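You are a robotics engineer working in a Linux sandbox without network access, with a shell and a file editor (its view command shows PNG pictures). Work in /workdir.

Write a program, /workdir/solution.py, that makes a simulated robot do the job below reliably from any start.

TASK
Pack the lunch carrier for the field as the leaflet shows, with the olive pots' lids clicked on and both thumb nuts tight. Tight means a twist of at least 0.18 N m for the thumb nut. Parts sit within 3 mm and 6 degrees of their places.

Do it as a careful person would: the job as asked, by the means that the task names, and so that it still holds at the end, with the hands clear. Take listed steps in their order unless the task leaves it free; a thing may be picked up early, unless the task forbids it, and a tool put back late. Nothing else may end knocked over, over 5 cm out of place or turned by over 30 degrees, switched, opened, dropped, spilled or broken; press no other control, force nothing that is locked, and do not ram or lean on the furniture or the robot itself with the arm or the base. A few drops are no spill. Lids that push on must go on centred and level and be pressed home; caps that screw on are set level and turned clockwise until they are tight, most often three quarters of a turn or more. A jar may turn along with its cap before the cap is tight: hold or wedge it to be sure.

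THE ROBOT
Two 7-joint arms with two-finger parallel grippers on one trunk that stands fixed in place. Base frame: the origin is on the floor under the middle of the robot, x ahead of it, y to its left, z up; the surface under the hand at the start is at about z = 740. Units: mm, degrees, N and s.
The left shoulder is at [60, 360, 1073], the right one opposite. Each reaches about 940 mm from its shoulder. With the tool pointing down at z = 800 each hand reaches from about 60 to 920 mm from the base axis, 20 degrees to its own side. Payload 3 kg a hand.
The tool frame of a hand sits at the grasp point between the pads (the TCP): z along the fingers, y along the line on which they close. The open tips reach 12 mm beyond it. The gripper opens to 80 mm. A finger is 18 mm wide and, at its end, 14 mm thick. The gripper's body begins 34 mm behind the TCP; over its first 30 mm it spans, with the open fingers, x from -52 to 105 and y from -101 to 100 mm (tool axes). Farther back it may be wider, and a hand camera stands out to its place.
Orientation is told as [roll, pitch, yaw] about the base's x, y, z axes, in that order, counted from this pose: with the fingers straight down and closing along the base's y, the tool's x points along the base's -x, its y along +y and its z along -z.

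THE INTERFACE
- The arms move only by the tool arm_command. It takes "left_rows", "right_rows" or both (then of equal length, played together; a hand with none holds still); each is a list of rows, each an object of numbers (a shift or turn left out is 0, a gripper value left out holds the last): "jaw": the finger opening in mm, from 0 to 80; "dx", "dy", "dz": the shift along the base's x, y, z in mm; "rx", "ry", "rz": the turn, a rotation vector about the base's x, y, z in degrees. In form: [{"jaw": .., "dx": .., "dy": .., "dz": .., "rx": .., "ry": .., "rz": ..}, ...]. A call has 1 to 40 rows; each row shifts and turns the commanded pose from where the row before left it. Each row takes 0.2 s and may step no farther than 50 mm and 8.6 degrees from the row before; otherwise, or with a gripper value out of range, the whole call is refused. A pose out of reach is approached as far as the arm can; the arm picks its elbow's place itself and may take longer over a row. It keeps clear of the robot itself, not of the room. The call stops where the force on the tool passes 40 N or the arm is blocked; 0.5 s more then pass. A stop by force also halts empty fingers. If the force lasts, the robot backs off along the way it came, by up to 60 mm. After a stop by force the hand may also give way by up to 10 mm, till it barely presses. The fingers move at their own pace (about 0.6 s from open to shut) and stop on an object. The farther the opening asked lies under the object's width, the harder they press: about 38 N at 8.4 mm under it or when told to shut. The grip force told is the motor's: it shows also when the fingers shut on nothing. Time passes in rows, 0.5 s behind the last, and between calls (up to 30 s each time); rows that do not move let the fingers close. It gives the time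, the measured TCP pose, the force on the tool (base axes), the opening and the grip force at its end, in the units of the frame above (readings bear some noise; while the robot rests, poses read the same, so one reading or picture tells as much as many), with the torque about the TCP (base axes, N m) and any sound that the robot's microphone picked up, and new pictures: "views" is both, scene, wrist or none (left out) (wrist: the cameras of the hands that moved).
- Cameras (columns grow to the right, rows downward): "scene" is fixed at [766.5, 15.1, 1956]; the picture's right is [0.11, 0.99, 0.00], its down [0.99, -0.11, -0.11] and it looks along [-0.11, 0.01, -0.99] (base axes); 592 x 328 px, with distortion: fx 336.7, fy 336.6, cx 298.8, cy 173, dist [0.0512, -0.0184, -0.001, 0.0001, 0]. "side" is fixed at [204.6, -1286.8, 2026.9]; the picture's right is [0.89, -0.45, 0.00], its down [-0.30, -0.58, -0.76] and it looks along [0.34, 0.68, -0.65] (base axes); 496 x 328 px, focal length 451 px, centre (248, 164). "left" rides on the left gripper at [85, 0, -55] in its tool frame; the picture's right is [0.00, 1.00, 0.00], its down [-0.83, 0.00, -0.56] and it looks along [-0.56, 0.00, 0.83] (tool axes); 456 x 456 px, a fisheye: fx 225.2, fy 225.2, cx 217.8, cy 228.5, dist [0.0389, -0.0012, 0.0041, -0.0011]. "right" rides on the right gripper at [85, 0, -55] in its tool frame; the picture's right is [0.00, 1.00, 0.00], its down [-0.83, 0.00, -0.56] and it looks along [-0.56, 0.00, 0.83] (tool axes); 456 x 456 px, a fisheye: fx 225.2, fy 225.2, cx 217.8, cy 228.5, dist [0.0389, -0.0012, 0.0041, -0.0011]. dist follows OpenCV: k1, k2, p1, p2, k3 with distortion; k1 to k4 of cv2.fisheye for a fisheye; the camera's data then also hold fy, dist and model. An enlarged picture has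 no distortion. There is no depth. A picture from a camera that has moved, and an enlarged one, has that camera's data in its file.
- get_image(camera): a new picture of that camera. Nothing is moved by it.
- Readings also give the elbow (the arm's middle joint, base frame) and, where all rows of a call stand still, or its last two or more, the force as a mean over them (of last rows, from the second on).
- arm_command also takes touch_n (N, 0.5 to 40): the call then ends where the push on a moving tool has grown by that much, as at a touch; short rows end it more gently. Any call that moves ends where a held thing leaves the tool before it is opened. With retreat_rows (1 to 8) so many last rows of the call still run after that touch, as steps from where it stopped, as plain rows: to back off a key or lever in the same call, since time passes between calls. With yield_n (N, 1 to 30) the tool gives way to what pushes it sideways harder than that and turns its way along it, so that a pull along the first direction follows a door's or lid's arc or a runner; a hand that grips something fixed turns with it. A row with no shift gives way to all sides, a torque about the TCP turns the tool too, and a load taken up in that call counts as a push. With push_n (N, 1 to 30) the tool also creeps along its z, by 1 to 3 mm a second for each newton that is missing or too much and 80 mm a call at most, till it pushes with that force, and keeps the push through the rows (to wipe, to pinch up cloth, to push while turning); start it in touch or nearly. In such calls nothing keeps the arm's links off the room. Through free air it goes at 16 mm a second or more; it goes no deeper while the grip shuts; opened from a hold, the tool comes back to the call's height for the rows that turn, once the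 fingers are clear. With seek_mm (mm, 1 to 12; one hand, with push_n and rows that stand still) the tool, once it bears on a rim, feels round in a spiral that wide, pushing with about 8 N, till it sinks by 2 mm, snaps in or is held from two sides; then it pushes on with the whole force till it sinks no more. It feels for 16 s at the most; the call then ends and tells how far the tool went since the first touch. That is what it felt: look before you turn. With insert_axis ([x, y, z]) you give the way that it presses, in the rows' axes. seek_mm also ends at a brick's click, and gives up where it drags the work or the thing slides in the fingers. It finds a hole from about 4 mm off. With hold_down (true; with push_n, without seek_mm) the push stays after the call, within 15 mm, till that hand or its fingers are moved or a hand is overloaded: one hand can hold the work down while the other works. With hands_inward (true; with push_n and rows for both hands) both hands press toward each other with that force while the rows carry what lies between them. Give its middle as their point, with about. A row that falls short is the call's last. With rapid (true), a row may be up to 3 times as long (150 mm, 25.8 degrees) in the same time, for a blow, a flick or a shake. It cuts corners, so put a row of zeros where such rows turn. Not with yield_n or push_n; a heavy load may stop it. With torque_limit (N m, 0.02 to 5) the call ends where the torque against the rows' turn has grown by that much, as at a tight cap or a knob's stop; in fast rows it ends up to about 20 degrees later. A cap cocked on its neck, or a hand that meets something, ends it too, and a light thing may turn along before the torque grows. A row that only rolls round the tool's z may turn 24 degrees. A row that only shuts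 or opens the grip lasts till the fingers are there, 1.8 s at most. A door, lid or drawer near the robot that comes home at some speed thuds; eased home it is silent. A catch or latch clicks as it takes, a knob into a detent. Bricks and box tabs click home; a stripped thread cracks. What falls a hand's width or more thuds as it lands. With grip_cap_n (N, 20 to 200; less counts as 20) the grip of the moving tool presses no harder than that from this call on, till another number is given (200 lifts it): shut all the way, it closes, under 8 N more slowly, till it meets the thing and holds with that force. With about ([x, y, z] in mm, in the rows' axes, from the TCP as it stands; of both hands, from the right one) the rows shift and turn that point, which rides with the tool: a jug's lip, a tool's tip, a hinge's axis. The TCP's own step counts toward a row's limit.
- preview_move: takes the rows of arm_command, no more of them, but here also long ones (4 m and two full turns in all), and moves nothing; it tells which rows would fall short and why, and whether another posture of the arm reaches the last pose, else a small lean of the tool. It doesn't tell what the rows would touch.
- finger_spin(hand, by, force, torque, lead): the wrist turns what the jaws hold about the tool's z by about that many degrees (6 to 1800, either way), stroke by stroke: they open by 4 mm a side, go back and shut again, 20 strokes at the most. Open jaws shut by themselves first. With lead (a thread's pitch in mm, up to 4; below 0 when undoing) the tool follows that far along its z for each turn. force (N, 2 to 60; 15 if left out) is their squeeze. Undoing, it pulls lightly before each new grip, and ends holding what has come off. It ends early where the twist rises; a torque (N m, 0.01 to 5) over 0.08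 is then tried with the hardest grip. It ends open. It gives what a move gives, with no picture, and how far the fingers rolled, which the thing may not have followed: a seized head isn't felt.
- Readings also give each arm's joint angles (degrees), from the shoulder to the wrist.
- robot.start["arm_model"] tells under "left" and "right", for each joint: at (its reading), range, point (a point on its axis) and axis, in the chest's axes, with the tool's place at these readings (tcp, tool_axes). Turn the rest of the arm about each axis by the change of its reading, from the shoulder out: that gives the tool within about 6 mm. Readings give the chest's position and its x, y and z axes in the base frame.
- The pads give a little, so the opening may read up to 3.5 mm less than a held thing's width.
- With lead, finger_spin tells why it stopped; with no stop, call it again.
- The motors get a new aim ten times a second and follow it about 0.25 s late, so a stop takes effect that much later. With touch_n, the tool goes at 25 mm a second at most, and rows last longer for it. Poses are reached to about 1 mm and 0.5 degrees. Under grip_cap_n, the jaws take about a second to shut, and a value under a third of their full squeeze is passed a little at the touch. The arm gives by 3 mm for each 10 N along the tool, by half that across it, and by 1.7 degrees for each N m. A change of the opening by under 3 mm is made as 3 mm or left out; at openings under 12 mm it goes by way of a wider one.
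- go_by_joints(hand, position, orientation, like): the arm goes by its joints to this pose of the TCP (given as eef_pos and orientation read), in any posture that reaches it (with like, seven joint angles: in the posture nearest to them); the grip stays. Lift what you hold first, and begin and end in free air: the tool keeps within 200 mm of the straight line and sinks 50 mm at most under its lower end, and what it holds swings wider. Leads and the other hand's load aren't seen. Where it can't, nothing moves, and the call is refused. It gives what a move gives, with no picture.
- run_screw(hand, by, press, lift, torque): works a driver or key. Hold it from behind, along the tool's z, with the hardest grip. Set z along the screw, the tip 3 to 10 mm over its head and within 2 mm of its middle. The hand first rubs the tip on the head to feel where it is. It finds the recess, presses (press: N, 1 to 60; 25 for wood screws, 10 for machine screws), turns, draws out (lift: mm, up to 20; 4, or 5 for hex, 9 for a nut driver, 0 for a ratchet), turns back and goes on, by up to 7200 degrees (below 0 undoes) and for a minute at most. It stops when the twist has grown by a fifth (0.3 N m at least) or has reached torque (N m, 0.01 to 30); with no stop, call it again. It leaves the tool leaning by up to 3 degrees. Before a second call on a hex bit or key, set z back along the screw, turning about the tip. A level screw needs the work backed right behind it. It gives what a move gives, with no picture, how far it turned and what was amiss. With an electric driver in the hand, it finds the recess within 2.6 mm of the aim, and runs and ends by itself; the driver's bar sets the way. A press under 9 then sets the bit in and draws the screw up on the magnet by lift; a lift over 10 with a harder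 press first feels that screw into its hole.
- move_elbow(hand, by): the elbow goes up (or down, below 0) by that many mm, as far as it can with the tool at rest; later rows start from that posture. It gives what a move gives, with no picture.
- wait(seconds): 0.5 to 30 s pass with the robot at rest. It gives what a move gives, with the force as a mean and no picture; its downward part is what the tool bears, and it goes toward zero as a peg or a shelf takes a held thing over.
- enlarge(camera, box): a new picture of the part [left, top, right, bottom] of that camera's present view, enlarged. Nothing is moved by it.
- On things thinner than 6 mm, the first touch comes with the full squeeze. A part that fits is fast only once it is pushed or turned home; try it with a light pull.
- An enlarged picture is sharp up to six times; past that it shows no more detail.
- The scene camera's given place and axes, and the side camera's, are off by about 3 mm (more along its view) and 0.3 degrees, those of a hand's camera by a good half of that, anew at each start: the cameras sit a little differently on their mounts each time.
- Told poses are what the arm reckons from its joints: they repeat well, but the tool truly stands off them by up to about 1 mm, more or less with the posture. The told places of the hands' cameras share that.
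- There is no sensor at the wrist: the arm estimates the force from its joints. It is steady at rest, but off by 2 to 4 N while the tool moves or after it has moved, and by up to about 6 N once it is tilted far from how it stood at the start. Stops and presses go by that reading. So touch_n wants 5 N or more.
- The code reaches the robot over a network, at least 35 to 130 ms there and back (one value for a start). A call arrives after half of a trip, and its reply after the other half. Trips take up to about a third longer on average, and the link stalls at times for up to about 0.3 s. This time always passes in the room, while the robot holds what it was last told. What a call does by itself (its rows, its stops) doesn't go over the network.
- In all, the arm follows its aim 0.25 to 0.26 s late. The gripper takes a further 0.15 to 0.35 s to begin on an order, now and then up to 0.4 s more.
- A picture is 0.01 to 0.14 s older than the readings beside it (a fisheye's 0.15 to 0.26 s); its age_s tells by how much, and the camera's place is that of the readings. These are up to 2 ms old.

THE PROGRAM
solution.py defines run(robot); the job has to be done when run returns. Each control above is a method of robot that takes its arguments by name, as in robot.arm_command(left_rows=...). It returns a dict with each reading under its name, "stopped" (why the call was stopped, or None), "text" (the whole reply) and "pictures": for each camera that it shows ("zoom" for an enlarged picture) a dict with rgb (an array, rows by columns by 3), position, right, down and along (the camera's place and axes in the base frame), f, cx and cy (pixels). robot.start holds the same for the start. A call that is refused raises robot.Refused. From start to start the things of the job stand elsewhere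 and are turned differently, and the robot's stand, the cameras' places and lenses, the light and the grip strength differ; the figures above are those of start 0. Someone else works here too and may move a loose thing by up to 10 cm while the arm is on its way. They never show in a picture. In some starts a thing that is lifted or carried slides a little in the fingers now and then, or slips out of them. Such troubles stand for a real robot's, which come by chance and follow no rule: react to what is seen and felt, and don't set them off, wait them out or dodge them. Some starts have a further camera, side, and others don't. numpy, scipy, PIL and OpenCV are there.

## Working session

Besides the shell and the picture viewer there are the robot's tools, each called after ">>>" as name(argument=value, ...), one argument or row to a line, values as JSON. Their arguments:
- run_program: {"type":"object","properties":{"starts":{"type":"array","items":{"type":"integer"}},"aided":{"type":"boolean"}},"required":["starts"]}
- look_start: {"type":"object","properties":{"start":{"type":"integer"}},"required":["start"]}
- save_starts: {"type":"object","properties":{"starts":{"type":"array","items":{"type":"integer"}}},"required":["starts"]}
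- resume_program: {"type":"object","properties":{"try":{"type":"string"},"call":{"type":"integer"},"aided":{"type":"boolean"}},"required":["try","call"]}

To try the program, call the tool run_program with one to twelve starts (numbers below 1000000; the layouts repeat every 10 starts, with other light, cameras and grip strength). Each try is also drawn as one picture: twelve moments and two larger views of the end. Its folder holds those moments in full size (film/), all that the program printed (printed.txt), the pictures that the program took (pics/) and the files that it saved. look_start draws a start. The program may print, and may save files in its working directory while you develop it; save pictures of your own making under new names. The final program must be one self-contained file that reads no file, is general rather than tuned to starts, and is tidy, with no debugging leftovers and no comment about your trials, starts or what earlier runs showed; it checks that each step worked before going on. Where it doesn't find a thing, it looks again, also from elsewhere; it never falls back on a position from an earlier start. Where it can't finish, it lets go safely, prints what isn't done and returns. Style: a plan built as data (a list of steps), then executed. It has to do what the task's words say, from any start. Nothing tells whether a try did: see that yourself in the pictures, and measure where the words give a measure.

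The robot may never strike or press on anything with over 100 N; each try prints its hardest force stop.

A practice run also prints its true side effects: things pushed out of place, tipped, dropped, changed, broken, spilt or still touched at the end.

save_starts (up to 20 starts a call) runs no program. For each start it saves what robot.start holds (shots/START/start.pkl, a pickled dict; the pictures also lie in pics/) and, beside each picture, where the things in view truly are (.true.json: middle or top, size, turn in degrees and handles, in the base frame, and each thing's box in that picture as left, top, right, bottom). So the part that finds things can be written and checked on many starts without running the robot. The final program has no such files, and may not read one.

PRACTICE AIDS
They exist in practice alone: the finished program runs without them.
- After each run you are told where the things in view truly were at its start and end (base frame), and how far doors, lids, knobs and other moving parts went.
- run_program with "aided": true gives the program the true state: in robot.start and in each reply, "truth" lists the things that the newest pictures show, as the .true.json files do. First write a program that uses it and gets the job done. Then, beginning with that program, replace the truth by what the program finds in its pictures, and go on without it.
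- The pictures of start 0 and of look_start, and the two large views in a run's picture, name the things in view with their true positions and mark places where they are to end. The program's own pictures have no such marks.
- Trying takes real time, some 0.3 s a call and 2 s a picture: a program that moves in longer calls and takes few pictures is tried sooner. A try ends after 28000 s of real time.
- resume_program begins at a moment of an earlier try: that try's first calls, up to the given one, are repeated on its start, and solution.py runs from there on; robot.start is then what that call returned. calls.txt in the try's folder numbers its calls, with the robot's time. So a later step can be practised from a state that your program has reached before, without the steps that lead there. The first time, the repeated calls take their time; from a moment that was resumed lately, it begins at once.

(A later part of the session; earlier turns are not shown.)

>>> run_program(
  starts=[51,52,56,54,61,24,62,63,64,65,66,67],
)

```text
start 51: the program ran to its end; ended at 2063 s after 915 calls; force stops 0; side effects: none; picture: runs/034_start51/film.png
truly, at the start (base frame, mm): carrier frame middle [792.0, 19.0, 835.0], turned -90.0 degrees; red lunch tin middle [891.0, 228.0, 767.0], turned -90.0 degrees; stuffed pepper middle [709.0, 301.0, 759.0], turned -55.0 degrees; stuffed pepper middle [635.0, 285.0, 759.0], turned -104.0 degrees; stuffed pepper middle [582.0, 211.0, 759.0], turned -40.0 degrees; stuffed pepper middle [634.0, 97.0, 759.0], turned -32.0 degrees; blue lunch tin middle [819.0, -190.0, 767.0], turned -90.0 degrees; olive pot middle [635.0, -177.0, 754.0], turned -87.0 degrees; olive pot middle [704.0, -181.0, 754.0],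 turned -94.0 degrees; cream lunch tin middle [806.0, 446.0, 767.0], turned 20.0 degrees; sesame bread ring middle [646.0, -71.0, 752.0], turned -86.0 degrees; carrier lid middle [854.0, -396.0, 751.0], turned -79.0 degrees; carrier handle middle [700.0, 140.0, 761.0], turned -90.0 degrees; olive pot lid middle [611.0, -271.0, 745.0], turned -55.0 degrees; olive pot lid middle [703.0, -259.0, 745.0], turned -94.0 degrees; thumb nut middle [607.0, -344.0, 746.0], turned -110.0 degrees
truly, at the end (base frame, mm): carrier frame middle [775.0, 5.0, 835.0], turned -90.0 degrees; red lunch tin middle [775.0, 4.0, 772.0], turned -90.0 degrees; stuffed pepper middle [750.0, -22.0, 771.0], turned -80.0 degrees; stuffed pepper middle [749.0, 30.0, 771.0], turned -124.0 degrees; stuffed pepper middle [802.0, 30.0, 771.0], turned -50.0 degrees; stuffed pepper middle [801.0, -22.0, 771.0], turned -36.0 degrees; blue lunch tin middle [775.0, 5.0, 822.0], turned -90.0 degrees; olive pot middle [775.0, -26.0, 816.0], turned -81.0 degrees; olive pot middle [773.0, 35.0, 816.0], turned -53.0 degrees; cream lunch tin middle [776.0, 4.0, 872.0], turned -90.0 degrees; sesame bread ring middle [777.0, 4.0, 864.0], turned -86.0 degrees; carrier lid middle [776.0, 5.0, 906.0], turned -39.0 degrees; carrier handle middle [776.0, 4.0, 938.0], turned -90.0 degrees; olive pot lid middle [775.0, -26.0, 828.0], turned -39.0 degrees; olive pot lid middle [773.0, 35.0, 828.0], turned -5.0 degrees; thumb nut middle [775.0, -74.0, 928.0], turned -105.0 degrees
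put left pot's lid: the pot lid doesn't go into its seat
calls 915 real 2288 clock 2063.3

start 52: the program ran to its end; ended at 1879 s after 1242 calls; force stops 0; side effects: none; picture: runs/034_start52/film.png
truly, at the start (base frame, mm): carrier frame middle [810.0, 20.0, 835.0], turned -90.0 degrees; red lunch tin middle [852.0, 233.0, 767.0], turned -81.0 degrees; stuffed pepper middle [609.0, 353.0, 759.0], turned -105.0 degrees; stuffed pepper middle [620.0, 273.0, 759.0], turned -85.0 degrees; stuffed pepper middle [611.0, 205.0, 759.0], turned -53.0 degrees; stuffed pepper middle [591.0, 97.0, 759.0], turned -62.0 degrees; blue lunch tin middle [821.0, -187.0, 767.0], turned -95.0 degrees; olive pot middle [598.0, -140.0, 754.0], turned -92.0 degrees; olive pot middle [667.0, -187.0, 754.0], turned -102.0 degrees; cream lunch tin middle [800.0, 452.0, 767.0], turned 24.0 degrees; sesame bread ring middle [618.0, -17.0, 752.0], turned -77.0 degrees; carrier lid middle [832.0, -388.0, 751.0], turned -102.0 degrees; carrier handle middle [710.0, 165.0, 761.0], turned -95.0 degrees; olive pot lid middle [585.0, -273.0, 745.0], turned -94.0 degrees; olive pot lid middle [667.0, -280.0, 745.0], turned -76.0 degrees; thumb nut middle [614.0, -369.0, 746.0], turned -107.0 degrees
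truly, at the end (base frame, mm): carrier frame middle [748.0, 8.0, 835.0], turned -88.0 degrees; red lunch tin middle [748.0, 8.0, 772.0], turned -88.0 degrees; stuffed pepper middle [722.0, 33.0, 771.0], turned -131.0 degrees; stuffed pepper middle [726.0, -18.0, 771.0], turned -102.0 degrees; stuffed pepper middle [778.0, 36.0, 771.0], turned -60.0 degrees; stuffed pepper middle [779.0, -17.0, 771.0], turned -60.0 degrees; blue lunch tin middle [747.0, 7.0, 823.0], turned -88.0 degrees; olive pot middle [747.0, 38.0, 816.0], turned -86.0 degrees; olive pot middle [749.0, -24.0, 818.0], turned -97.0 degrees; cream lunch tin middle [826.0, 214.0, 767.0], turned -135.0 degrees; sesame bread ring middle [617.0, -18.0, 752.0], turned -77.0 degrees; carrier lid middle [832.0, -388.0, 751.0], turned -102.0 degrees; carrier handle middle [708.0, 165.0, 761.0], turned -96.0 degrees; olive pot lid middle [749.0, -23.0, 830.0], turned -78.0 degrees; olive pot lid middle [747.0, 38.0, 828.0], turned -29.0 degrees; thumb nut middle [614.0, -369.0, 746.0], turned -107.0 degrees
 its seat
put cream tin: the cream tin doesn't go into its seat
gave up on: put cream tin
Not done: put cream tin; slide cream tin; put bread; put carrier lid; put handle; put left nut; tighten left n
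calls 1242 real 2273 clock 1879.0

start 56: the program ran to its end; ended at 2040 s after 897 calls; force stops 0; side effects: none; picture: runs/034_start56/film.png
truly, at the start (base frame, mm): carrier frame middle [810.0, 20.0, 835.0], turned -90.0 degrees; red lunch tin middle [823.0, 232.0, 767.0], turned -88.0 degrees; stuffed pepper middle [689.0, 281.0, 759.0], turned -82.0 degrees; stuffed pepper middle [598.0, 270.0, 759.0], turned -71.0 degrees; stuffed pepper middle [592.0, 199.0, 759.0], turned -43.0 degrees; stuffed pepper middle [601.0, 98.0, 759.0], turned -9.0 degrees; blue lunch tin middle [851.0, -192.0, 767.0], turned -89.0 degrees; olive pot middle [604.0, -209.0, 754.0], turned -86.0 degrees; olive pot middle [700.0, -206.0, 754.0], turned -87.0 degrees; cream lunch tin middle [859.0, 417.0, 767.0], turned 3.0 degrees; sesame bread ring middle [634.0, -65.0, 752.0], turned -72.0 degrees; carrier lid middle [824.0, -415.0, 751.0], turned -99.0 degrees; carrier handle middle [699.0, 127.0, 761.0], turned -78.0 degrees; olive pot lid middle [615.0, -280.0, 745.0], turned -90.0 degrees; olive pot lid middle [704.0, -290.0, 745.0], turned -83.0 degrees; thumb nut middle [696.0, -414.0, 746.0], turned -97.0 degrees
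truly, at the end (base frame, mm): carrier frame middle [781.0, 8.0, 835.0], turned -84.0 degrees; red lunch tin middle [781.0, 8.0, 772.0], turned -84.0 degrees; stuffed pepper middle [752.0, 31.0, 771.0], turned -84.0 degrees; stuffed pepper middle [805.0, 38.0, 771.0], turned -46.0 degrees; stuffed pepper middle [811.0, -14.0, 771.0], turned -7.0 degrees; blue lunch tin middle [781.0, 8.0, 822.0], turned -83.0 degrees; olive pot middle [787.0, -23.0, 816.0], turned -74.0 degrees; olive pot middle [777.0, 39.0, 816.0], turned -63.0 degrees; cream lunch tin middle [782.0, 8.0, 872.0], turned 96.0 degrees; sesame bread ring middle [783.0, 8.0, 864.0], turned -71.0 degrees; carrier lid middle [783.0, 8.0, 906.0], turned -53.0 degrees; carrier handle middle [781.0, 8.0, 938.0], turned -84.0 degrees; olive pot lid middle [787.0, -23.0, 828.0], turned -68.0 degrees; olive pot lid middle [777.0, 39.0, 828.0], turned -54.0 degrees; thumb nut middle [790.0, -71.0, 928.0], turned -83.0 degrees; thumb nut middle [772.0, 86.0, 928.0], turned -55.0 degrees
put cream tin: the cream tin has left the fingers
put cream tin: the cream tin doesn't go into its seat
calls 897 real 2228 clock 2039.8

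start 54: the program ran to its end; ended at 1987 s after 831 calls; force stops 0; side effects: none; picture: runs/034_start54/film.png
truly, at the start (base frame, mm): carrier frame middle [811.0, 20.0, 835.0], turned -92.0 degrees; red lunch tin middle [803.0, 230.0, 767.0], turned -89.0 degrees; stuffed pepper middle [644.0, 360.0, 759.0], turned -63.0 degrees; stuffed pepper middle [606.0, 291.0, 759.0], turned -78.0 degrees; stuffed pepper middle [624.0, 222.0, 759.0], turned -23.0 degrees; stuffed pepper middle [606.0, 144.0, 759.0], turned -30.0 degrees; blue lunch tin middle [819.0, -191.0, 767.0], turned -88.0 degrees; olive pot middle [601.0, -173.0, 754.0], turned -62.0 degrees; olive pot middle [700.0, -204.0, 754.0], turned -83.0 degrees; cream lunch tin middle [797.0, 435.0, 767.0], turned -16.0 degrees; sesame bread ring middle [654.0, -45.0, 752.0], turned -117.0 degrees; carrier lid middle [819.0, -373.0, 751.0], turned -88.0 degrees; carrier handle middle [687.0, 176.0, 761.0], turned -93.0 degrees; olive pot lid middle [592.0, -314.0, 745.0], turned -94.0 degrees; olive pot lid middle [703.0, -291.0, 745.0], turned -93.0 degrees; thumb nut middle [715.0, -421.0, 746.0], turned -88.0 degrees
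truly, at the end (base frame, mm): carrier frame middle [780.0, 4.0, 835.0], turned -94.0 degrees; red lunch tin middle [780.0, 3.0, 772.0], turned -94.0 degrees; stuffed pepper middle [756.0, 31.0, 771.0], turned -95.0 degrees; stuffed pepper middle [753.0, -21.0, 771.0], turned -102.0 degrees; stuffed pepper middle [808.0, 27.0, 771.0], turned -119.0 degrees; stuffed pepper middle [804.0, -24.0, 771.0], turned -39.0 degrees; blue lunch tin middle [780.0, 4.0, 822.0], turned -94.0 degrees; olive pot middle [778.0, -27.0, 816.0], turned -56.0 degrees; olive pot middle [783.0, 34.0, 816.0], turned -72.0 degrees; cream lunch tin middle [780.0, 3.0, 872.0], turned -94.0 degrees; sesame bread ring middle [781.0, 3.0, 864.0], turned -121.0 degrees; carrier lid middle [781.0, 3.0, 906.0], turned -46.0 degrees; carrier handle middle [780.0, 3.0, 938.0], turned -94.0 degrees; olive pot lid middle [778.0, -27.0, 828.0], turned -78.0 degrees; olive pot lid middle [783.0, 34.0, 828.0], turned -71.0 degrees; thumb nut middle [774.0, -75.0, 928.0], turned -72.0 degrees
put far left pepper: the pepper meets nothing in its seat
calls 831 real 2152 clock 1987.4

start 61: the program ran to its end; ended at 1940 s after 834 calls; force stops 0; side effects: none; picture: runs/034_start61/film.png
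truly, at the start (base frame, mm): carrier frame middle [792.0, 19.0, 835.0], turned -90.0 degrees; red lunch tin middle [891.0, 228.0, 767.0], turned -90.0 degrees; stuffed pepper middle [709.0, 301.0, 759.0], turned -55.0 degrees; stuffed pepper middle [635.0, 285.0, 759.0], turned -104.0 degrees; stuffed pepper middle [582.0, 211.0, 759.0], turned -40.0 degrees; stuffed pepper middle [634.0, 97.0, 759.0], turned -32.0 degrees; blue lunch tin middle [819.0, -190.0, 767.0], turned -90.0 degrees; olive pot middle [635.0, -177.0, 754.0], turned -87.0 degrees; olive pot middle [704.0, -181.0, 754.0], turned -94.0 degrees; cream lunch tin middle [806.0, 446.0, 767.0], turned 20.0 degrees; sesame bread ring middle [646.0, -71.0, 752.0], turned -86.0 degrees; carrier lid middle [854.0, -396.0, 751.0], turned -79.0 degrees; carrier handle middle [700.0, 140.0, 761.0], turned -90.0 degrees; olive pot lid middle [611.0, -271.0, 745.0], turned -55.0 degrees; olive pot lid middle [703.0, -259.0, 745.0], turned -94.0 degrees; thumb nut middle [607.0, -344.0, 746.0], turned -110.0 degrees
truly, at the end (base frame, mm): carrier frame middle [777.0, 4.0, 835.0], turned -89.0 degrees; red lunch tin middle [777.0, 3.0, 772.0], turned -89.0 degrees; stuffed pepper middle [753.0, -24.0, 771.0], turned -78.0 degrees; stuffed pepper middle [751.0, 29.0, 771.0], turned -122.0 degrees; stuffed pepper middle [802.0, 30.0, 771.0], turned -48.0 degrees; stuffed pepper middle [805.0, -22.0, 771.0], turned -35.0 degrees; blue lunch tin middle [777.0, 3.0, 822.0], turned -89.0 degrees; olive pot middle [777.0, -27.0, 816.0], turned -81.0 degrees; olive pot middle [777.0, 33.0, 816.0], turned -115.0 degrees; cream lunch tin middle [777.0, 3.0, 872.0], turned -89.0 degrees; sesame bread ring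 middle [778.0, 4.0, 864.0], turned -85.0 degrees; carrier lid middle [778.0, 3.0, 906.0], turned -38.0 degrees; carrier handle middle [777.0, 3.0, 938.0], turned -89.0 degrees; olive pot lid middle [777.0, -27.0, 828.0], turned -37.0 degrees; olive pot lid middle [777.0, 33.0, 828.0], turned -66.0 degrees; thumb nut middle [778.0, -75.0, 928.0], turned -104.0 degrees
put left nut: the thumb nut has left the fingers
calls 834 real 2122 clock 1939.8

start 24: the program ran to its end; ended at 2577 s after 1183 calls; force stops 0; side effects: none; picture: runs/034_start24/film.png
truly, at the start (base frame, mm): carrier frame middle [811.0, 20.0, 835.0], turned -92.0 degrees; red lunch tin middle [803.0, 230.0, 767.0], turned -89.0 degrees; stuffed pepper middle [644.0, 360.0, 759.0], turned -63.0 degrees; stuffed pepper middle [606.0, 291.0, 759.0], turned -78.0 degrees; stuffed pepper middle [624.0, 222.0, 759.0], turned -23.0 degrees; stuffed pepper middle [606.0, 144.0, 759.0], turned -30.0 degrees; blue lunch tin middle [819.0, -191.0, 767.0], turned -88.0 degrees; olive pot middle [601.0, -173.0, 754.0], turned -62.0 degrees; olive pot middle [700.0, -204.0, 754.0], turned -83.0 degrees; cream lunch tin middle [797.0, 435.0, 767.0], turned -16.0 degrees; sesame bread ring middle [654.0, -45.0, 752.0], turned -117.0 degrees; carrier lid middle [819.0, -373.0, 751.0], turned -88.0 degrees; carrier handle middle [687.0, 176.0, 761.0], turned -93.0 degrees; olive pot lid middle [592.0, -314.0, 745.0], turned -94.0 degrees; olive pot lid middle [703.0, -291.0, 745.0], turned -93.0 degrees; thumb nut middle [715.0, -421.0, 746.0], turned -88.0 degrees
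truly, at the end (base frame, mm): carrier frame middle [763.0, 2.0, 835.0], turned -89.0 degrees; red lunch tin middle [762.0, 2.0, 772.0], turned -89.0 degrees; stuffed pepper middle [736.0, 27.0, 771.0], turned -98.0 degrees; stuffed pepper middle [737.0, -25.0, 771.0], turned -101.0 degrees; stuffed pepper middle [788.0, 28.0, 771.0], turned -31.0 degrees; stuffed pepper middle [789.0, -23.0, 771.0], turned -34.0 degrees; blue lunch tin middle [764.0, 2.0, 822.0], turned -90.0 degrees; olive pot middle [764.0, 34.0, 816.0], turned -52.0 degrees; olive pot middle [747.0, -113.0, 764.0], turned -103.0 degrees; cream lunch tin middle [797.0, 435.0, 767.0], turned -16.0 degrees; sesame bread ring middle [626.0, -72.0, 752.0], turned -122.0 degrees; carrier lid middle [819.0, -373.0, 751.0], turned -88.0 degrees; carrier handle middle [687.0, 176.0, 761.0], turned -93.0 degrees; olive pot lid middle [592.0, -314.0, 745.0], turned -94.0 degrees; olive pot lid middle [703.0, -291.0, 745.0], turned -93.0 degrees; thumb nut middle [715.0, -421.0, 746.0], turned -88.0 degrees
e pot is to be found
put right pot: no olive pot is to be found
gave up on: put right pot
Not done: put right pot; put left pot's lid; press left pot's lid; put right pot's lid; press right pot's lid;
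calls 1183 real 2284 clock 2577.0

start 62: the program ran to its end; ended at 1836 s after 757 calls; force stops 0; side effects: none; picture: runs/034_start62/film.png
truly, at the start (base frame, mm): carrier frame middle [810.0, 20.0, 835.0], turned -90.0 degrees; red lunch tin middle [852.0, 233.0, 767.0], turned -81.0 degrees; stuffed pepper middle [609.0, 353.0, 759.0], turned -105.0 degrees; stuffed pepper middle [620.0, 273.0, 759.0], turned -85.0 degrees; stuffed pepper middle [611.0, 205.0, 759.0], turned -53.0 degrees; stuffed pepper middle [591.0, 97.0, 759.0], turned -62.0 degrees; blue lunch tin middle [821.0, -187.0, 767.0], turned -95.0 degrees; olive pot middle [598.0, -140.0, 754.0], turned -92.0 degrees; olive pot middle [667.0, -187.0, 754.0], turned -102.0 degrees; cream lunch tin middle [800.0, 452.0, 767.0], turned 24.0 degrees; sesame bread ring middle [618.0, -17.0, 752.0], turned -77.0 degrees; carrier lid middle [832.0, -388.0, 751.0], turned -102.0 degrees; carrier handle middle [710.0, 165.0, 761.0], turned -95.0 degrees; olive pot lid middle [585.0, -273.0, 745.0], turned -94.0 degrees; olive pot lid middle [667.0, -280.0, 745.0], turned -76.0 degrees; thumb nut middle [614.0, -369.0, 746.0], turned -107.0 degrees
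truly, at the end (base frame, mm): carrier frame middle [777.0, 4.0, 835.0], turned -84.0 degrees; red lunch tin middle [776.0, 4.0, 772.0], turned -84.0 degrees; stuffed pepper middle [755.0, -25.0, 771.0], turned -103.0 degrees; stuffed pepper middle [801.0, 34.0, 771.0], turned -56.0 degrees; stuffed pepper middle [806.0, -18.0, 771.0], turned -61.0 degrees; blue lunch tin middle [777.0, 5.0, 822.0], turned -84.0 degrees; olive pot middle [782.0, -26.0, 816.0], turned -85.0 degrees; olive pot middle [774.0, 35.0, 816.0], turned -85.0 degrees; cream lunch tin middle [778.0, 4.0, 872.0], turned -84.0 degrees; sesame bread ring middle [778.0, 4.0, 864.0], turned -61.0 degrees; carrier lid middle [779.0, 4.0, 906.0], turned -61.0 degrees; carrier handle middle [778.0, 4.0, 938.0], turned -84.0 degrees; olive pot lid middle [782.0, -26.0, 828.0], turned -77.0 degrees; olive pot lid middle [774.0, 35.0, 828.0], turned -46.0 degrees; thumb nut middle [786.0, -75.0, 928.0], turned -108.0 degrees; thumb nut middle [769.0, 83.0, 928.0], turned -33.0 degrees
put far left pepper: the pepper has been moved
calls 757 real 2032 clock 1836.4

start 63: the program ran to its end; ended at 1915 s after 789 calls; force stops 0; side effects: none; picture: runs/034_start63/film.png
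truly, at the start (base frame, mm): carrier frame middle [810.0, 20.0, 835.0], turned -90.0 degrees; red lunch tin middle [816.0, 222.0, 767.0], turned -88.0 degrees; stuffed pepper middle [666.0, 391.0, 759.0], turned -69.0 degrees; stuffed pepper middle [604.0, 282.0, 759.0], turned -31.0 degrees; stuffed pepper middle [696.0, 285.0, 759.0], turned -55.0 degrees; stuffed pepper middle [610.0, 135.0, 759.0], turned -61.0 degrees; blue lunch tin middle [819.0, -182.0, 767.0], turned -88.0 degrees; olive pot middle [620.0, -208.0, 754.0], turned -96.0 degrees; olive pot middle [697.0, -189.0, 754.0], turned -96.0 degrees; cream lunch tin middle [815.0, 455.0, 767.0], turned 8.0 degrees; sesame bread ring middle [658.0, -61.0, 752.0], turned -60.0 degrees; carrier lid middle [838.0, -392.0, 751.0], turned -87.0 degrees; carrier handle middle [683.0, 135.0, 761.0], turned -95.0 degrees; olive pot lid middle [603.0, -310.0, 745.0], turned -98.0 degrees; olive pot lid middle [684.0, -292.0, 745.0], turned -83.0 degrees; thumb nut middle [637.0, -426.0, 746.0], turned -122.0 degrees
truly, at the end (base frame, mm): carrier frame middle [777.0, 4.0, 835.0], turned -92.0 degrees; red lunch tin middle [776.0, 4.0, 772.0], turned -92.0 degrees; stuffed pepper middle [752.0, 31.0, 771.0], turned -101.0 degrees; stuffed pepper middle [749.0, -20.0, 771.0], turned -58.0 degrees; stuffed pepper middle [803.0, 30.0, 771.0], turned -78.0 degrees; stuffed pepper middle [801.0, -23.0, 771.0], turned -68.0 degrees; blue lunch tin middle [776.0, 4.0, 822.0], turned -92.0 degrees; olive pot middle [776.0, -27.0, 816.0], turned -93.0 degrees; olive pot middle [779.0, 35.0, 816.0], turned -75.0 degrees; cream lunch tin middle [777.0, 4.0, 872.0], turned -92.0 degrees; sesame bread ring middle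 [778.0, 5.0, 864.0], turned -67.0 degrees; carrier lid middle [778.0, 4.0, 906.0], turned -49.0 degrees; carrier handle middle [777.0, 4.0, 938.0], turned -92.0 degrees; olive pot lid middle [776.0, -27.0, 828.0], turned -86.0 degrees; olive pot lid middle [779.0, 35.0, 828.0], turned -56.0 degrees; thumb nut middle [773.0, -75.0, 928.0], turned -107.0 degrees
slide red tin: the bread has been moved
calls 789 real 2078 clock 1914.7

start 64: the program ran to its end; ended at 1932 s after 810 calls; force stops 0; side effects: none; picture: runs/034_start64/film.png
truly, at the start (base frame, mm): carrier frame middle [811.0, 20.0, 835.0], turned -92.0 degrees; red lunch tin middle [803.0, 230.0, 767.0], turned -89.0 degrees; stuffed pepper middle [644.0, 360.0, 759.0], turned -63.0 degrees; stuffed pepper middle [606.0, 291.0, 759.0], turned -78.0 degrees; stuffed pepper middle [624.0, 222.0, 759.0], turned -23.0 degrees; stuffed pepper middle [606.0, 144.0, 759.0], turned -30.0 degrees; blue lunch tin middle [819.0, -191.0, 767.0], turned -88.0 degrees; olive pot middle [601.0, -173.0, 754.0], turned -62.0 degrees; olive pot middle [700.0, -204.0, 754.0], turned -83.0 degrees; cream lunch tin middle [797.0, 435.0, 767.0], turned -16.0 degrees; sesame bread ring middle [654.0, -45.0, 752.0], turned -117.0 degrees; carrier lid middle [819.0, -373.0, 751.0], turned -88.0 degrees; carrier handle middle [687.0, 176.0, 761.0], turned -93.0 degrees; olive pot lid middle [592.0, -314.0, 745.0], turned -94.0 degrees; olive pot lid middle [703.0, -291.0, 745.0], turned -93.0 degrees; thumb nut middle [715.0, -421.0, 746.0], turned -88.0 degrees
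truly, at the end (base frame, mm): carrier frame middle [777.0, 5.0, 835.0], turned -89.0 degrees; red lunch tin middle [777.0, 5.0, 772.0], turned -88.0 degrees; stuffed pepper middle [751.0, 30.0, 771.0], turned -86.0 degrees; stuffed pepper middle [752.0, -22.0, 771.0], turned -96.0 degrees; stuffed pepper middle [802.0, 31.0, 771.0], turned -31.0 degrees; stuffed pepper middle [804.0, -20.0, 771.0], turned -34.0 degrees; blue lunch tin middle [777.0, 5.0, 822.0], turned -89.0 degrees; olive pot middle [778.0, -27.0, 816.0], turned -56.0 degrees; olive pot middle [777.0, 36.0, 816.0], turned -66.0 degrees; cream lunch tin middle [778.0, 5.0, 872.0], turned -88.0 degrees; sesame bread ring middle [778.0, 5.0, 864.0], turned -121.0 degrees; carrier lid middle [778.0, 6.0, 906.0], turned -46.0 degrees; carrier handle middle [777.0, 4.0, 938.0], turned -89.0 degrees; olive pot lid middle [778.0, -27.0, 828.0], turned -73.0 degrees; olive pot lid middle [777.0, 36.0, 828.0], turned -65.0 degrees; thumb nut middle [779.0, -74.0, 928.0], turned -67.0 degrees
centre left pot's lid: the pot had been pushed off its seat
calls 810 real 2173 clock 1932.1

start 65: the program ran to its end; ended at 1930 s after 799 calls; force stops 0; side effects: none; picture: runs/034_start65/film.png
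truly, at the start (base frame, mm): carrier frame middle [810.0, 20.0, 835.0], turned -90.0 degrees; red lunch tin middle [846.0, 258.0, 767.0], turned -85.0 degrees; stuffed pepper middle [630.0, 368.0, 759.0], turned -96.0 degrees; stuffed pepper middle [600.0, 299.0, 759.0], turned -102.0 degrees; stuffed pepper middle [692.0, 299.0, 759.0], turned -72.0 degrees; stuffed pepper middle [630.0, 137.0, 759.0], turned -48.0 degrees; blue lunch tin middle [848.0, -185.0, 767.0], turned -88.0 degrees; olive pot middle [631.0, -198.0, 754.0], turned -91.0 degrees; olive pot middle [732.0, -204.0, 754.0], turned -107.0 degrees; cream lunch tin middle [789.0, 454.0, 767.0], turned 10.0 degrees; sesame bread ring middle [660.0, -50.0, 752.0], turned -105.0 degrees; carrier lid middle [802.0, -393.0, 751.0], turned -89.0 degrees; carrier handle middle [700.0, 131.0, 761.0], turned -81.0 degrees; olive pot lid middle [599.0, -290.0, 745.0], turned -99.0 degrees; olive pot lid middle [688.0, -298.0, 745.0], turned -89.0 degrees; thumb nut middle [635.0, -412.0, 746.0], turned -109.0 degrees
truly, at the end (base frame, mm): carrier frame middle [779.0, 6.0, 835.0], turned -84.0 degrees; red lunch tin middle [779.0, 6.0, 772.0], turned -84.0 degrees; stuffed pepper middle [751.0, 29.0, 771.0], turned -120.0 degrees; stuffed pepper middle [757.0, -22.0, 771.0], turned -120.0 degrees; stuffed pepper middle [802.0, 35.0, 771.0], turned -86.0 degrees; stuffed pepper middle [808.0, -18.0, 771.0], turned -52.0 degrees; blue lunch tin middle [779.0, 5.0, 822.0], turned -84.0 degrees; olive pot middle [782.0, -26.0, 816.0], turned -84.0 degrees; olive pot middle [775.0, 36.0, 816.0], turned -86.0 degrees; cream lunch tin middle [780.0, 6.0, 872.0], turned -84.0 degrees; sesame bread ring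 middle [780.0, 6.0, 864.0], turned -104.0 degrees; carrier lid middle [780.0, 6.0, 906.0], turned -48.0 degrees; carrier handle middle [779.0, 5.0, 938.0], turned -84.0 degrees; olive pot lid middle [782.0, -26.0, 828.0], turned -82.0 degrees; olive pot lid middle [775.0, 36.0, 828.0], turned -63.0 degrees; thumb nut middle [787.0, -73.0, 928.0], turned -102.0 degrees

calls 799 real 2150 clock 1929.8

start 66: the program ran to its end; ended at 1882 s after 811 calls; force stops 0; side effects: none; picture: runs/034_start66/film.png
truly, at the start (base frame, mm): carrier frame middle [810.0, 20.0, 835.0], turned -90.0 degrees; red lunch tin middle [823.0, 232.0, 767.0], turned -88.0 degrees; stuffed pepper middle [689.0, 281.0, 759.0], turned -82.0 degrees; stuffed pepper middle [598.0, 270.0, 759.0], turned -71.0 degrees; stuffed pepper middle [592.0, 199.0, 759.0], turned -43.0 degrees; stuffed pepper middle [601.0, 98.0, 759.0], turned -9.0 degrees; blue lunch tin middle [851.0, -192.0, 767.0], turned -89.0 degrees; olive pot middle [604.0, -209.0, 754.0], turned -86.0 degrees; olive pot middle [700.0, -206.0, 754.0], turned -87.0 degrees; cream lunch tin middle [859.0, 417.0, 767.0], turned 3.0 degrees; sesame bread ring middle [634.0, -65.0, 752.0], turned -72.0 degrees; carrier lid middle [824.0, -415.0, 751.0], turned -99.0 degrees; carrier handle middle [699.0, 127.0, 761.0], turned -78.0 degrees; olive pot lid middle [615.0, -280.0, 745.0], turned -90.0 degrees; olive pot lid middle [704.0, -290.0, 745.0], turned -83.0 degrees; thumb nut middle [696.0, -414.0, 746.0], turned -97.0 degrees
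truly, at the end (base frame, mm): carrier frame middle [780.0, 5.0, 835.0], turned -90.0 degrees; red lunch tin middle [779.0, 6.0, 772.0], turned -90.0 degrees; stuffed pepper middle [754.0, -19.0, 771.0], turned -103.0 degrees; stuffed pepper middle [754.0, 31.0, 771.0], turned -86.0 degrees; stuffed pepper middle [804.0, 32.0, 771.0], turned -48.0 degrees; stuffed pepper middle [807.0, -20.0, 771.0], turned -14.0 degrees; blue lunch tin middle [780.0, 5.0, 822.0], turned -90.0 degrees; olive pot middle [780.0, -26.0, 816.0], turned -121.0 degrees; olive pot middle [780.0, 36.0, 816.0], turned -72.0 degrees; cream lunch tin middle [781.0, 5.0, 872.0], turned -90.0 degrees; sesame bread ring middle [780.0, 6.0, 864.0], turned -72.0 degrees; carrier lid middle [782.0, 5.0, 906.0], turned -58.0 degrees; carrier handle middle [780.0, 5.0, 938.0], turned -90.0 degrees; olive pot lid middle [780.0, -26.0, 828.0], turned -85.0 degrees; olive pot lid middle [780.0, 36.0, 828.0], turned -58.0 degrees; thumb nut middle [780.0, -74.0, 928.0], turned -85.0 degrees
put right pot: the olive pot has been moved
calls 811 real 2072 clock 1881.9

start 67: the program ran to its end; ended at 1974 s after 832 calls; force stops 0; side effects: none; picture: runs/034_start67/film.png
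truly, at the start (base frame, mm): carrier frame middle [810.0, 20.0, 835.0], turned -90.0 degrees; red lunch tin middle [826.0, 219.0, 767.0], turned -89.0 degrees; stuffed pepper middle [625.0, 384.0, 759.0], turned -108.0 degrees; stuffed pepper middle [616.0, 295.0, 759.0], turned -65.0 degrees; stuffed pepper middle [632.0, 211.0, 759.0], turned -38.0 degrees; stuffed pepper middle [588.0, 98.0, 759.0], turned -7.0 degrees; blue lunch tin middle [830.0, -180.0, 767.0], turned -90.0 degrees; olive pot middle [626.0, -202.0, 754.0], turned -94.0 degrees; olive pot middle [700.0, -191.0, 754.0], turned -84.0 degrees; cream lunch tin middle [836.0, 402.0, 767.0], turned -6.0 degrees; sesame bread ring middle [617.0, -82.0, 752.0], turned -108.0 degrees; carrier lid middle [819.0, -391.0, 751.0], turned -98.0 degrees; carrier handle middle [700.0, 151.0, 761.0], turned -89.0 degrees; olive pot lid middle [620.0, -291.0, 745.0], turned -92.0 degrees; olive pot lid middle [700.0, -280.0, 745.0], turned -90.0 degrees; thumb nut middle [654.0, -414.0, 746.0], turned -87.0 degrees
truly, at the end (base frame, mm): carrier frame middle [778.0, 5.0, 835.0], turned -85.0 degrees; red lunch tin middle [778.0, 5.0, 772.0], turned -84.0 degrees; stuffed pepper middle [750.0, 29.0, 771.0], turned -132.0 degrees; stuffed pepper middle [756.0, -24.0, 771.0], turned -84.0 degrees; stuffed pepper middle [803.0, 35.0, 771.0], turned -31.0 degrees; stuffed pepper middle [805.0, -18.0, 771.0], turned -5.0 degrees; blue lunch tin middle [779.0, 5.0, 822.0], turned -84.0 degrees; olive pot middle [782.0, -27.0, 816.0], turned -83.0 degrees; olive pot middle [775.0, 36.0, 816.0], turned -38.0 degrees; cream lunch tin middle [779.0, 5.0, 872.0], turned -84.0 degrees; sesame bread ring middle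 [779.0, 5.0, 864.0], turned -107.0 degrees; carrier lid middle [779.0, 6.0, 906.0], turned -52.0 degrees; carrier handle middle [779.0, 5.0, 938.0], turned -85.0 degrees; olive pot lid middle [782.0, -27.0, 828.0], turned -68.0 degrees; olive pot lid middle [775.0, 36.0, 828.0], turned -72.0 degrees; thumb nut middle [786.0, -74.0, 928.0], turned -57.0 degrees
put red tin: the red tin has been moved
put far left pepper: the pepper has left the fingers
calls 832 real 2180 clock 1973.7
```

```bash
cd /workdir; cp -r src tmp/src_034; cat > dev/lg.sh <<'E'
#!/bin/sh
# lg.sh RUN from to
awk "/== $2/{p=1} /== $3/{if(p&&n>0)exit} p{n++; print}" /workdir/runs/$1/dbg.txt | grep -vE "fit (olive pot|pot lid|bread|handle|thumb nut|carrier lid|pepper|cream tin|blue tin|red tin|fallen handle) .* 740\. \] " | sed 's/stopped in row //; s/(right hand*//; s/(left hand)*//; s/  */ /g' | cut -c1-${4:-120}
E
chmod +x dev/lg.sh; dev/lg.sh 034_start52 "put blue" "zzz" | head -90
```

```text
== put blue tin (call 275)
 #278 p76 fit stud 0.56 at [729.9 90.5 740. ] yaw -86.7 d [-1.29 -0.57]
 #280 p77 fit stud 0.56 at [738.8 -67.3 740. ] yaw -86.7 d [-1.22 -0.72]
 grip blue tin [([116.0, -0.0, -0.0], 15.1), ([108.0, -0.0, -0.0], 41.3)]
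 carry blue tin cpu 0.0 18 18 208 208 208 208 208 208 208 208
 stop: 12 touch [[678.9, -17.5, 843.8]] [[-1.6, 1.1, 1.4]]
 lowered: left -0.0 side [0.33 0.15] F [-1.6 1.1 1.4] gap 4.7
 #305 p81 fit blue tin 0.81 at [734.8 11.3 795. ] yaw -86.8 d [0.39 0.42]
== put left pot (call 305)
 #307 p82 fit blue tin 0.84 at [734.9 11.2 795. ] yaw -86.8 d [0.11 0.08]
 #309 p83 fit olive pot 0.57 at [ 666. -185. 740.] yaw 0.0 d [-1.08 1.86]
 grip olive pot [([103.0, -10.0, 0.0], 1.9), ([95.0, -10.0, 0.0], 18.5)]
 carry olive pot cpu 0.1 17 40 50 50 60 60 60 60 70 126 126 136 136 136 136
 lowered: left -0.3 side [-0.21 0.19] F [-4.1 -0.6 4.3] gap 46.8
 #330 p86 fit blue tin 0.83 at [735.3 11.2 795. ] yaw -86.8 d [-0.07 0.38]
 #332 p87 fit olive pot 0.91 at [733.7 41.8 802. ] yaw -86.8 d [0.89 0.15]
== put right pot (call 332)
 #334 p88 fit blue tin 0.85 at [735.2 11.2 795. ] yaw -86.8 d [-0.01 -0.14]
 grip olive pot [([-77.0, -15.0, 0.0], 0.9), ([-85.0, -15.0, 0.0], 27.5)]
 carry olive pot cpu 0.1 17 77 127 147 207 207 207 207 207
 stop: 12 touch [[738.2, -18.7, 834.1]] [[-0.1, -1.2, 0.8]]
 lowered: left -0.5 side [0.58 0.77] F [-0.1 -1.2 0.8] gap 47.2
 #355 p92 fit blue tin 0.83 at [734.8 11.1 795. ] yaw -86.8 d [ 0.17 -0.4 ]
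 #357 p93 fit olive pot 0.92 at [737.3 -21.4 802. ] yaw -86.8 d [1.01 0.65]
== put left pot's lid (call 357)
 #359 p94 fit olive pot 0.91 at [733.5 41.4 802. ] yaw -86.8 d [ 0.45 -0.25]
 grip pot lid [([103.0, -10.0, 0.0], 2.2), ([55.0, -10.0, 0.0], 9.7)]
 carry pot lid cpu 0.1 17 17 17 17 17 17 17 17 40 70 70 70 80 80 80 100 126 126 156 156 156 156
 stop: 12 touch [[736.2, 35.3, 840.1]] [[-1.4, -1.4, 1.5]]
 lowered: left 0.4 side [ 0.49 -0.41] F [-1.4 -1.4 1.5] gap 53.6
 #384 p98 fit pot lid 0.82 at [734.2 41.7 824. ] yaw -86.8 d [-0.35 0.71]
== press left pot's lid (call 384)
 grip pot lid [([-57.0, 0.0, 0.0], 5.7)]
 stop: 12 touch [[735.3, 39.6, 846.5]] [[-2.6, -2.3, 2.6]]
 lowered: left -1.6 side [ 0.4 -0.31] F [-2.6 -2.3 2.6] gap 0.0
 heard: snap
== put right pot's lid (call 398)
 #400 p99 fit olive pot 0.92 at [737.9 -21. 802. ] yaw -86.8 d [-0.33 0.72]
 #402 p100 fit cream tin 0.14 at [ 779. -367. 740.] yaw 3.1 d [ 1.71 -2.89 3.11]
 grip pot lid [([-72.0, -15.0, 0.0], 1.2), ([-90.0, -15.0, 0.0], 75.9)]
 carry pot lid cpu 0.1 17 17 17 17 17 17 47 80 80 80 80 120 126 126 126 126 126 126
 stop: 12 touch [[737.5, -16.1, 840.1]] [[-1.7, -0.6, 2.4]]
 lowered: left 0.1 side [0.58 0.38] F [-1.7 -0.6 2.4] gap 54.4
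 #425 p103 fit pot lid 0.75 at [734.2 -24.8 824. ] yaw -86.8 d [ 3.61 -3.99]
 #427 p104 fit stud 0.50 at [727.3 85.9 740. ] yaw -86.8 d [ 4.46 -2.94]
 #429 p105 fit stud 0.50 at [735.9 -71.6 740. ] yaw -86.8 d [ 4.16 -3.17]
 #431 p106 fit pot lid 0.75 at [734.3 -24.4 824. ] yaw -86.9 d [-1.11 -0.71]
== press right pot's lid (call 431)
 grip pot lid [([-47.0, -10.0, -0.0], 6.3)]
 stop: 10 touch [[740.4, -29.7, 850.3]] [[-1.7, -0.5, 2.4]]
 lowered: left 2.0 side [0.2 0.19] F [-1.7 -0.5 2.4] gap 0.0
 heard: snap
== centre left pot's lid (call 443)
 #445 p107 fit blue tin 0.87 at [730.8 6.7 795. ] yaw -86.9 d [-0.16 -1.14]
 #447 p108 fit pot lid 0.82 at [730.6 37.5 823. ] yaw -86.9 d [0.71 1.5 ]
== centre right pot's lid (call 447)
 #449 p109 fit blue tin 0.87 at [730.8 6.4 795. ] yaw -86.9 d [ 0.25 -0.08]
 #451 p110 fit pot lid 0.78 at [733.4 -24.7 823. ] yaw -86.9 d [-0.24 0.92]
== put cream tin (call 451)
 #454 p111 fit stud 0.63 at [728.2 85. 740. ] yaw -86.9 d [1.09 0.89]
 #456 p112 fit stud 0.64 at [736.8 -72.7 740. ] yaw -86.9 d [1.03 0.79]
 grip cream tin [([-110.0, -0.0, 0.0], 18.7), ([0.0, 0.0, 0.0], 37.3)]
 #463 p115 fit cream tin 0.41 at [800. 452. 740.] yaw -156.7 d [-0.06 0.89 -0.23]
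 carry cream tin cpu 0.1 118 118 118 118 118 18 18 18 59 59 59 59 59 59 127 208 208 208 208 208 208 208 208
 stop: 8 touch [[672.8, 27.4, 896.4]] [[1.2, -0.6, 1.7]]
 lowered: left 3.9 side [-0.38 -0.49] F [ 1.2 -0.6 1.7] gap 4.7
 #479 p116 hand cream tin 0.27 at [731.7 5.3 856.1] yaw 92.6 d [ 0.08 0.02 -0.5 ]
 stop: 6 touch [[672.8, 26.9, 897.2]] [[0.0, -1.7, 2.0]]
 lowered: left 4.2 side [ 0. -0.4] F [ 0. -1.7 2. ] gap 4.7
 #485 p117 hand cream tin 0.29 at [732.4 6.6 856.6] yaw 93.4 d [ 0.37 0.18 -0.19]
 stop: 8 touch [[673.9, 27.8, 896.4]] [[-0.7, -1.7, 1.5]]
 lowered: left 3.5 side [0.1 0. ] F [-0.7 -1.7 1.5] gap 4.7
 #491 p118 hand cream tin 0.29 at [733.5 6.5 856.9] yaw 92.9 d [ 0.4 -0.61 0.2 ]
 stop: 9 touch [[671.7, 28.5, 896.2]] [[1.5, -1.0, -2.4]]
 lowered: left 3.2 side [0.1 0.1] F [ 1.5 -1. -2.4] gap 4.7
 #498 p119 hand cream tin 0.23 at [732.7 10.1 849.7] yaw 93.3 d [0.01 7.07 3.99]
 stop: 3 touch [[672.3, 26.3, 901.7]] [[0.2, -0.5, -1.4]]
 lowered: left 9.1 side [-0.2 0.1] F [ 0.2 -0.5 -1.4] gap 4.7
 #504 p120 hand cream tin 0.26 at [731.9 4.6 860.9] yaw 93.1 d [ 0.05 0.29 -0.46]
 stop: 8 touch [[673.7, 29.5, 896.3]] [[0.8, -1.0, 2.1]]
 lowered: left 3.3 side [0.2 0.5] F [ 0.8 -1. 2.1] gap 4.7
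 #510 p121 hand cream tin 0.21 at [734.6 10.7 850.8] yaw 93.0 d [-0.11 5.9 3.8 ]
 stop: 6 touch [[671.3, 26.5, 898.1]] [[2.0, 0.7, -1.2]]
 lowered: left 4.6 side [-0.2 -0.5] F [ 2. 0.7 -1.2] gap 4.7
 #517 p122 hand cream tin 0.28 at [729.9 5. 858.2] yaw 93.4 d [ 0.22 0.15 -0.56]
 stop: 9 touch [[675.1, 27.0, 896.7]] [[0.5, -1.0, 1.8]]
 lowered: left 4.3 side [1.11 0.6 ] F [ 0.5 -1. 1.8] gap 4.7
 #524 p123 hand cream tin 0.28 at [734.8 5.3 856.7] yaw 93.0 d [ 0.33 0.09 -0.45]
 stop: 9 touch [[672.1, 29.7, 896.2]] [[0.9, -1.5, 1.9]]
 lowered: left 3.1 side [0. 0.1] F [ 0.9 -1.5 1.9] gap 4.7
```

```bash
cd /workdir && dev/lg.sh 034_start24 "put right pot " "zzz" 160 | head -16; dev/lg.sh 034_start51 "put left pot.s" "press" | head -50; grep -h mount runs/034_start*/dbg.txt | cut -c1-110 | head -8
```

```text
== put right pot (call 462)
 #470 p134 fit pot lid 0.73 at [ 591. -315. 740.] yaw 0.0 d [-0.18 -0.24]
 #490 p142 fit pot lid 0.75 at [ 701. -293. 740.] yaw 0.0 d [1.13 0.82]
 #495 new [('handle', 688, 188)] gone [('handle', 685, 173)]
 #506 p149 pair olive pot 0.16 at [726. 41.8 797.8] yaw -89.2 d [-0.69 3.45 -4.21]
 #506 p149 pair olive pot 0.19 at [716.1 37.4 781.2] yaw -89.2 d [ 3.53 -6.44 1.18]
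 #506 p149 pair olive pot 0.22 at [739.3 33.7 801.9] yaw -89.2 d [ 7.57 -3.33 -0.09]
 #506 p149 pair olive pot 0.82 at [763.5 33.9 802.9] yaw -89.2 d [7.69 0.88 0.85]
 #510 p151 pair olive pot 0.32 at [764.5 -13. 823.2] yaw -89.3 d [ 2.39 1.29 1.57 -0.18 15.67]
 #510 p151 pair olive pot 0.41 at [763.4 -18.7 813. ] yaw -89.3 d [ 5.06 -1.26 -8.58 0.12 -8.19]
 #510 p151 pair olive pot 0.45 at [763.5 -20. 811.6] yaw -89.2 d [ 0.47 0.02 -1.22 0.36 -2.66]
 #512 p152 fit blue tin 0.86 at [763.6 2.2 795. ] yaw -89.2 d [-0.51 -0.26]
put right pot: no olive pot is to be found
 #590 p183 fit thumb nut 0.17 at [ 679. -291. 740.] yaw 0.0 d [-9.27 -7.14]
 #596 p186 pair olive pot 0.15 at [726. 46.2 800.4] yaw -89.2 d [-5.18 3.55 -1.62]
 #596 p186 pair olive pot 0.18 at [717.1 40.7 781.8] yaw -89.2 d [ 0.29 -5.45 1.77]
== put left pot's lid (call 326)
 #328 p87 fit olive pot 0.87 at [763. 33. 802.] yaw -88.7 d [0.4 0.61]
 grip pot lid [([101.0, -10.0, 0.0], 1.8), ([80.0, -10.0, 0.0], 15.7)]
 carry pot lid cpu 0.1 17 17 17 17 17 17 207 207 207 207 207 156 156 156
 stop: 7 touch [[762.8, 30.2, 843.0]] [[-0.7, 1.1, 2.8]]
 lowered: left 4.4 side [-0.19 -0.38] F [-0.7 1.1 2.8] gap 54.4
 #347 p91 hand pot lid 0.56 at [763.1 31.8 836.7] yaw 101.3 d [ 1.86 -0.86 -3.24]
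 stop: 9 touch [[762.9, 29.8, 841.6]] [[-1.0, -0.2, 0.2]]
 lowered: left 2.6 side [-0.2 0.11] F [-1. -0.2 0.2] gap 54.4
 #353 p92 hand pot lid 0.63 at [763.1 31. 835.8] yaw 101.2 d [ 3.56 -1.18 -7.02]
 stop: 1 touch [[762.3, 30.7, 849.0]] [[-1.7, -1.0, -0.3]]
 lowered: left 10.2 side [-1.19 0.59] F [-1.7 -1. -0.3] gap 54.4
 #359 p93 hand pot lid 0.69 at [763.4 30. 842.4] yaw 101.3 d [ 3.75 -2.29 0.18]
 stop: 7 touch [[763.5, 30.9, 844.9]] [[-0.1, 1.1, 0.7]]
 lowered: left 5.1 side [0.87 0.14] F [-0.1 1.1 0.7] gap 54.4
 #363 p94 hand pot lid 0.67 at [763.4 30.2 838.9] yaw 101.4 d [ 4.65 -1.28 -5.02]
 stop: 7 touch [[757.6, 26.9, 846.2]] [[0.6, -0.8, 2.0]]
 lowered: left 5.1 side [-1.42 0.42] F [ 0.6 -0.8 2. ] gap 54.4
 #370 p95 hand pot lid 0.65 at [758.3 26.3 839.3] yaw 101.2 d [ 4.59 -3.28 -0.31]
 stop: 3 touch [[758.1, 27.7, 849.7]] [[-1.7, 0.4, 2.2]]
 lowered: left 8.4 side [ 0.3 -0.19] F [-1.7 0.4 2.2] gap 54.4
 #376 p96 hand pot lid 0.69 at [757.8 26.6 844.3] yaw 101.6 d [ 4.44 -3.27 -0.32]
 stop: 6 touch [[759.1, 28.1, 853.6]] [[-1.2, -2.3, 1.5]]
 lowered: left 11.7 side [0.48 0.53] F [-1.2 -2.3 1.5] gap 54.4
 #382 p97 hand pot lid 0.68 at [759.1 27.1 848.1] yaw 101.6 d [ 4.47 -3.03 -0.4 ]
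 stop: 8 touch [[758.9, 26.1, 845.5]] [[-1.1, 1.1, 1.5]]
 lowered: left 3.6 side [0.71 0.13] F [-1.1 1.1 1.5] gap 54.4
 #389 p98 hand pot lid 0.54 at [758.2 25.4 838.2] yaw 101.2 d [ 3.71 -2.79 -2.26]
 stop: 2 touch [[757.3, 29.3, 851.8]] [[0.0, -0.7, -0.9]]
 lowered: left 10.5 side [-0.11 -0.19] F [ 0. -0.7 -0.9] gap 54.4
 #395 p99 hand pot lid 0.69 at [757.5 28.6 846. ] yaw 101.1 d [ 4.7 -3.05 -0.74]
 stop: 7 touch [[759.3, 26.3, 845.4]] [[-2.3, 0.6, 3.7]]
 lowered: left 3.8 side [ 0.5 -0.18] F [-2.3 0.6 3.7] gap 54.4
 #402 p100 hand pot lid 0.66 at [759.2 25. 839.2] yaw 101.6 d [ 5.01 -3.07 -0.55]
 stop: 9 touch [[758.9, 27.4, 845.0]] [[-2.9, 1.3, 2.1]]
 lowered: left 3.9 side [ 1.01 -0.09] F [-2.9 1.3 2.1] gap 54.4
 #409 p101 hand pot lid 0.65 at [759.2 26. 838.9] yaw 101.6 d [ 4.9 -3.48 -0.53]
put left pot's lid: the pot lid doesn't go into its seat
 grip pot lid [([95.0, 5.0, 0.0], 9.5)]
 carry pot lid cpu 0.1 146 146 146 149 149 149 149 17
 stop: 14 touch [[621.8, 90.2, 755.6]] [[-4.4, 0.9, 1.3]]
 lowered: left -2.1 side [-0.19 0.42] F [-4.4 0.9 1.3] gap 54.4
 #420 p102 fit olive pot 0.89 at [761.1 44.9 802. ] yaw -88.7 d [-11.99 -1.67]
 #422 p103 fit stud 0.24 at [759.3 71.3 740. ] yaw -88.7 d [ 9.13 -2.67]
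 #423 p104 fit thumb nut 0.21 at [770.8 74.3 926.5] yaw -88.7 d [6.44 8.86]
 #425 p105 fit stud 0.15 at [769.8 -68.4 740. ] yaw -88.7 d [-8.93 4.52]
 #426 p106 fit thumb nut 0.16 at [765.2 -74.4 926.5] yaw -88.7 d [-3.05 -0.19]
 #428 p107 fit blue tin 0.76 at [759.9 13.8 795. ] yaw -88.7 d [-11.69 -4.05]
 #430 p108 fit blue tin 0.69 at [759.3 14.1 795. ] yaw -88.7 d [-0.35 -0.63]
 #432 p109 fit stud 0.55 at [760.9 92.1 740. ] yaw -90.0 d [0.37 2.22]
  mount [ 2.26 -0.21  0.52] [-0.19  0.01 -0.17] [ 0.    0.01  0.01 -0.   -0.02  0.04 -0.01] 9
  mount [ 0.56 -0.89 -1.6 ] [ 0.18 -0.03  0.16] [-0.   -0.   -0.   -0.02 -0.02 -0.02 -0.03] 9
  mount [-0.58 -0.06  1.78] [-0.31 -0.02  0.29] [ 0.   -0.01 -0.19 -0.15 -0.18  0.19  0.04] 9
  mount [ 0.46 -0.4   0.6 ] [0.03 0.02 0.1 ] [-0.    0.02 -0.01  0.01 -0.01 -0.04 -0.01] 9
  mount [ 1.17 -0.93  0.6 ] [-0.01  0.   -0.02] [-0.    0.01  0.1   0.06  0.06 -0.    0.  ] 9
  mount [ 1.29 -0.94  1.38] [-0.07  0.32  0.07] [-0.   -0.01 -0.01 -0.01  0.04  0.06  0.01] 9
  mount [-1.55 -0.62  0.81] [-0.16  0.04 -0.04] [-0.   -0.01 -0.03 -0.06 -0.06  0.01 -0.02] 9
  mount [-1.64 -0.7  -1.15] [ 0.11 -0.09  0.1 ] [-0.   -0.01 -0.02 -0.   -0.    0.01 -0.01] 9
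```

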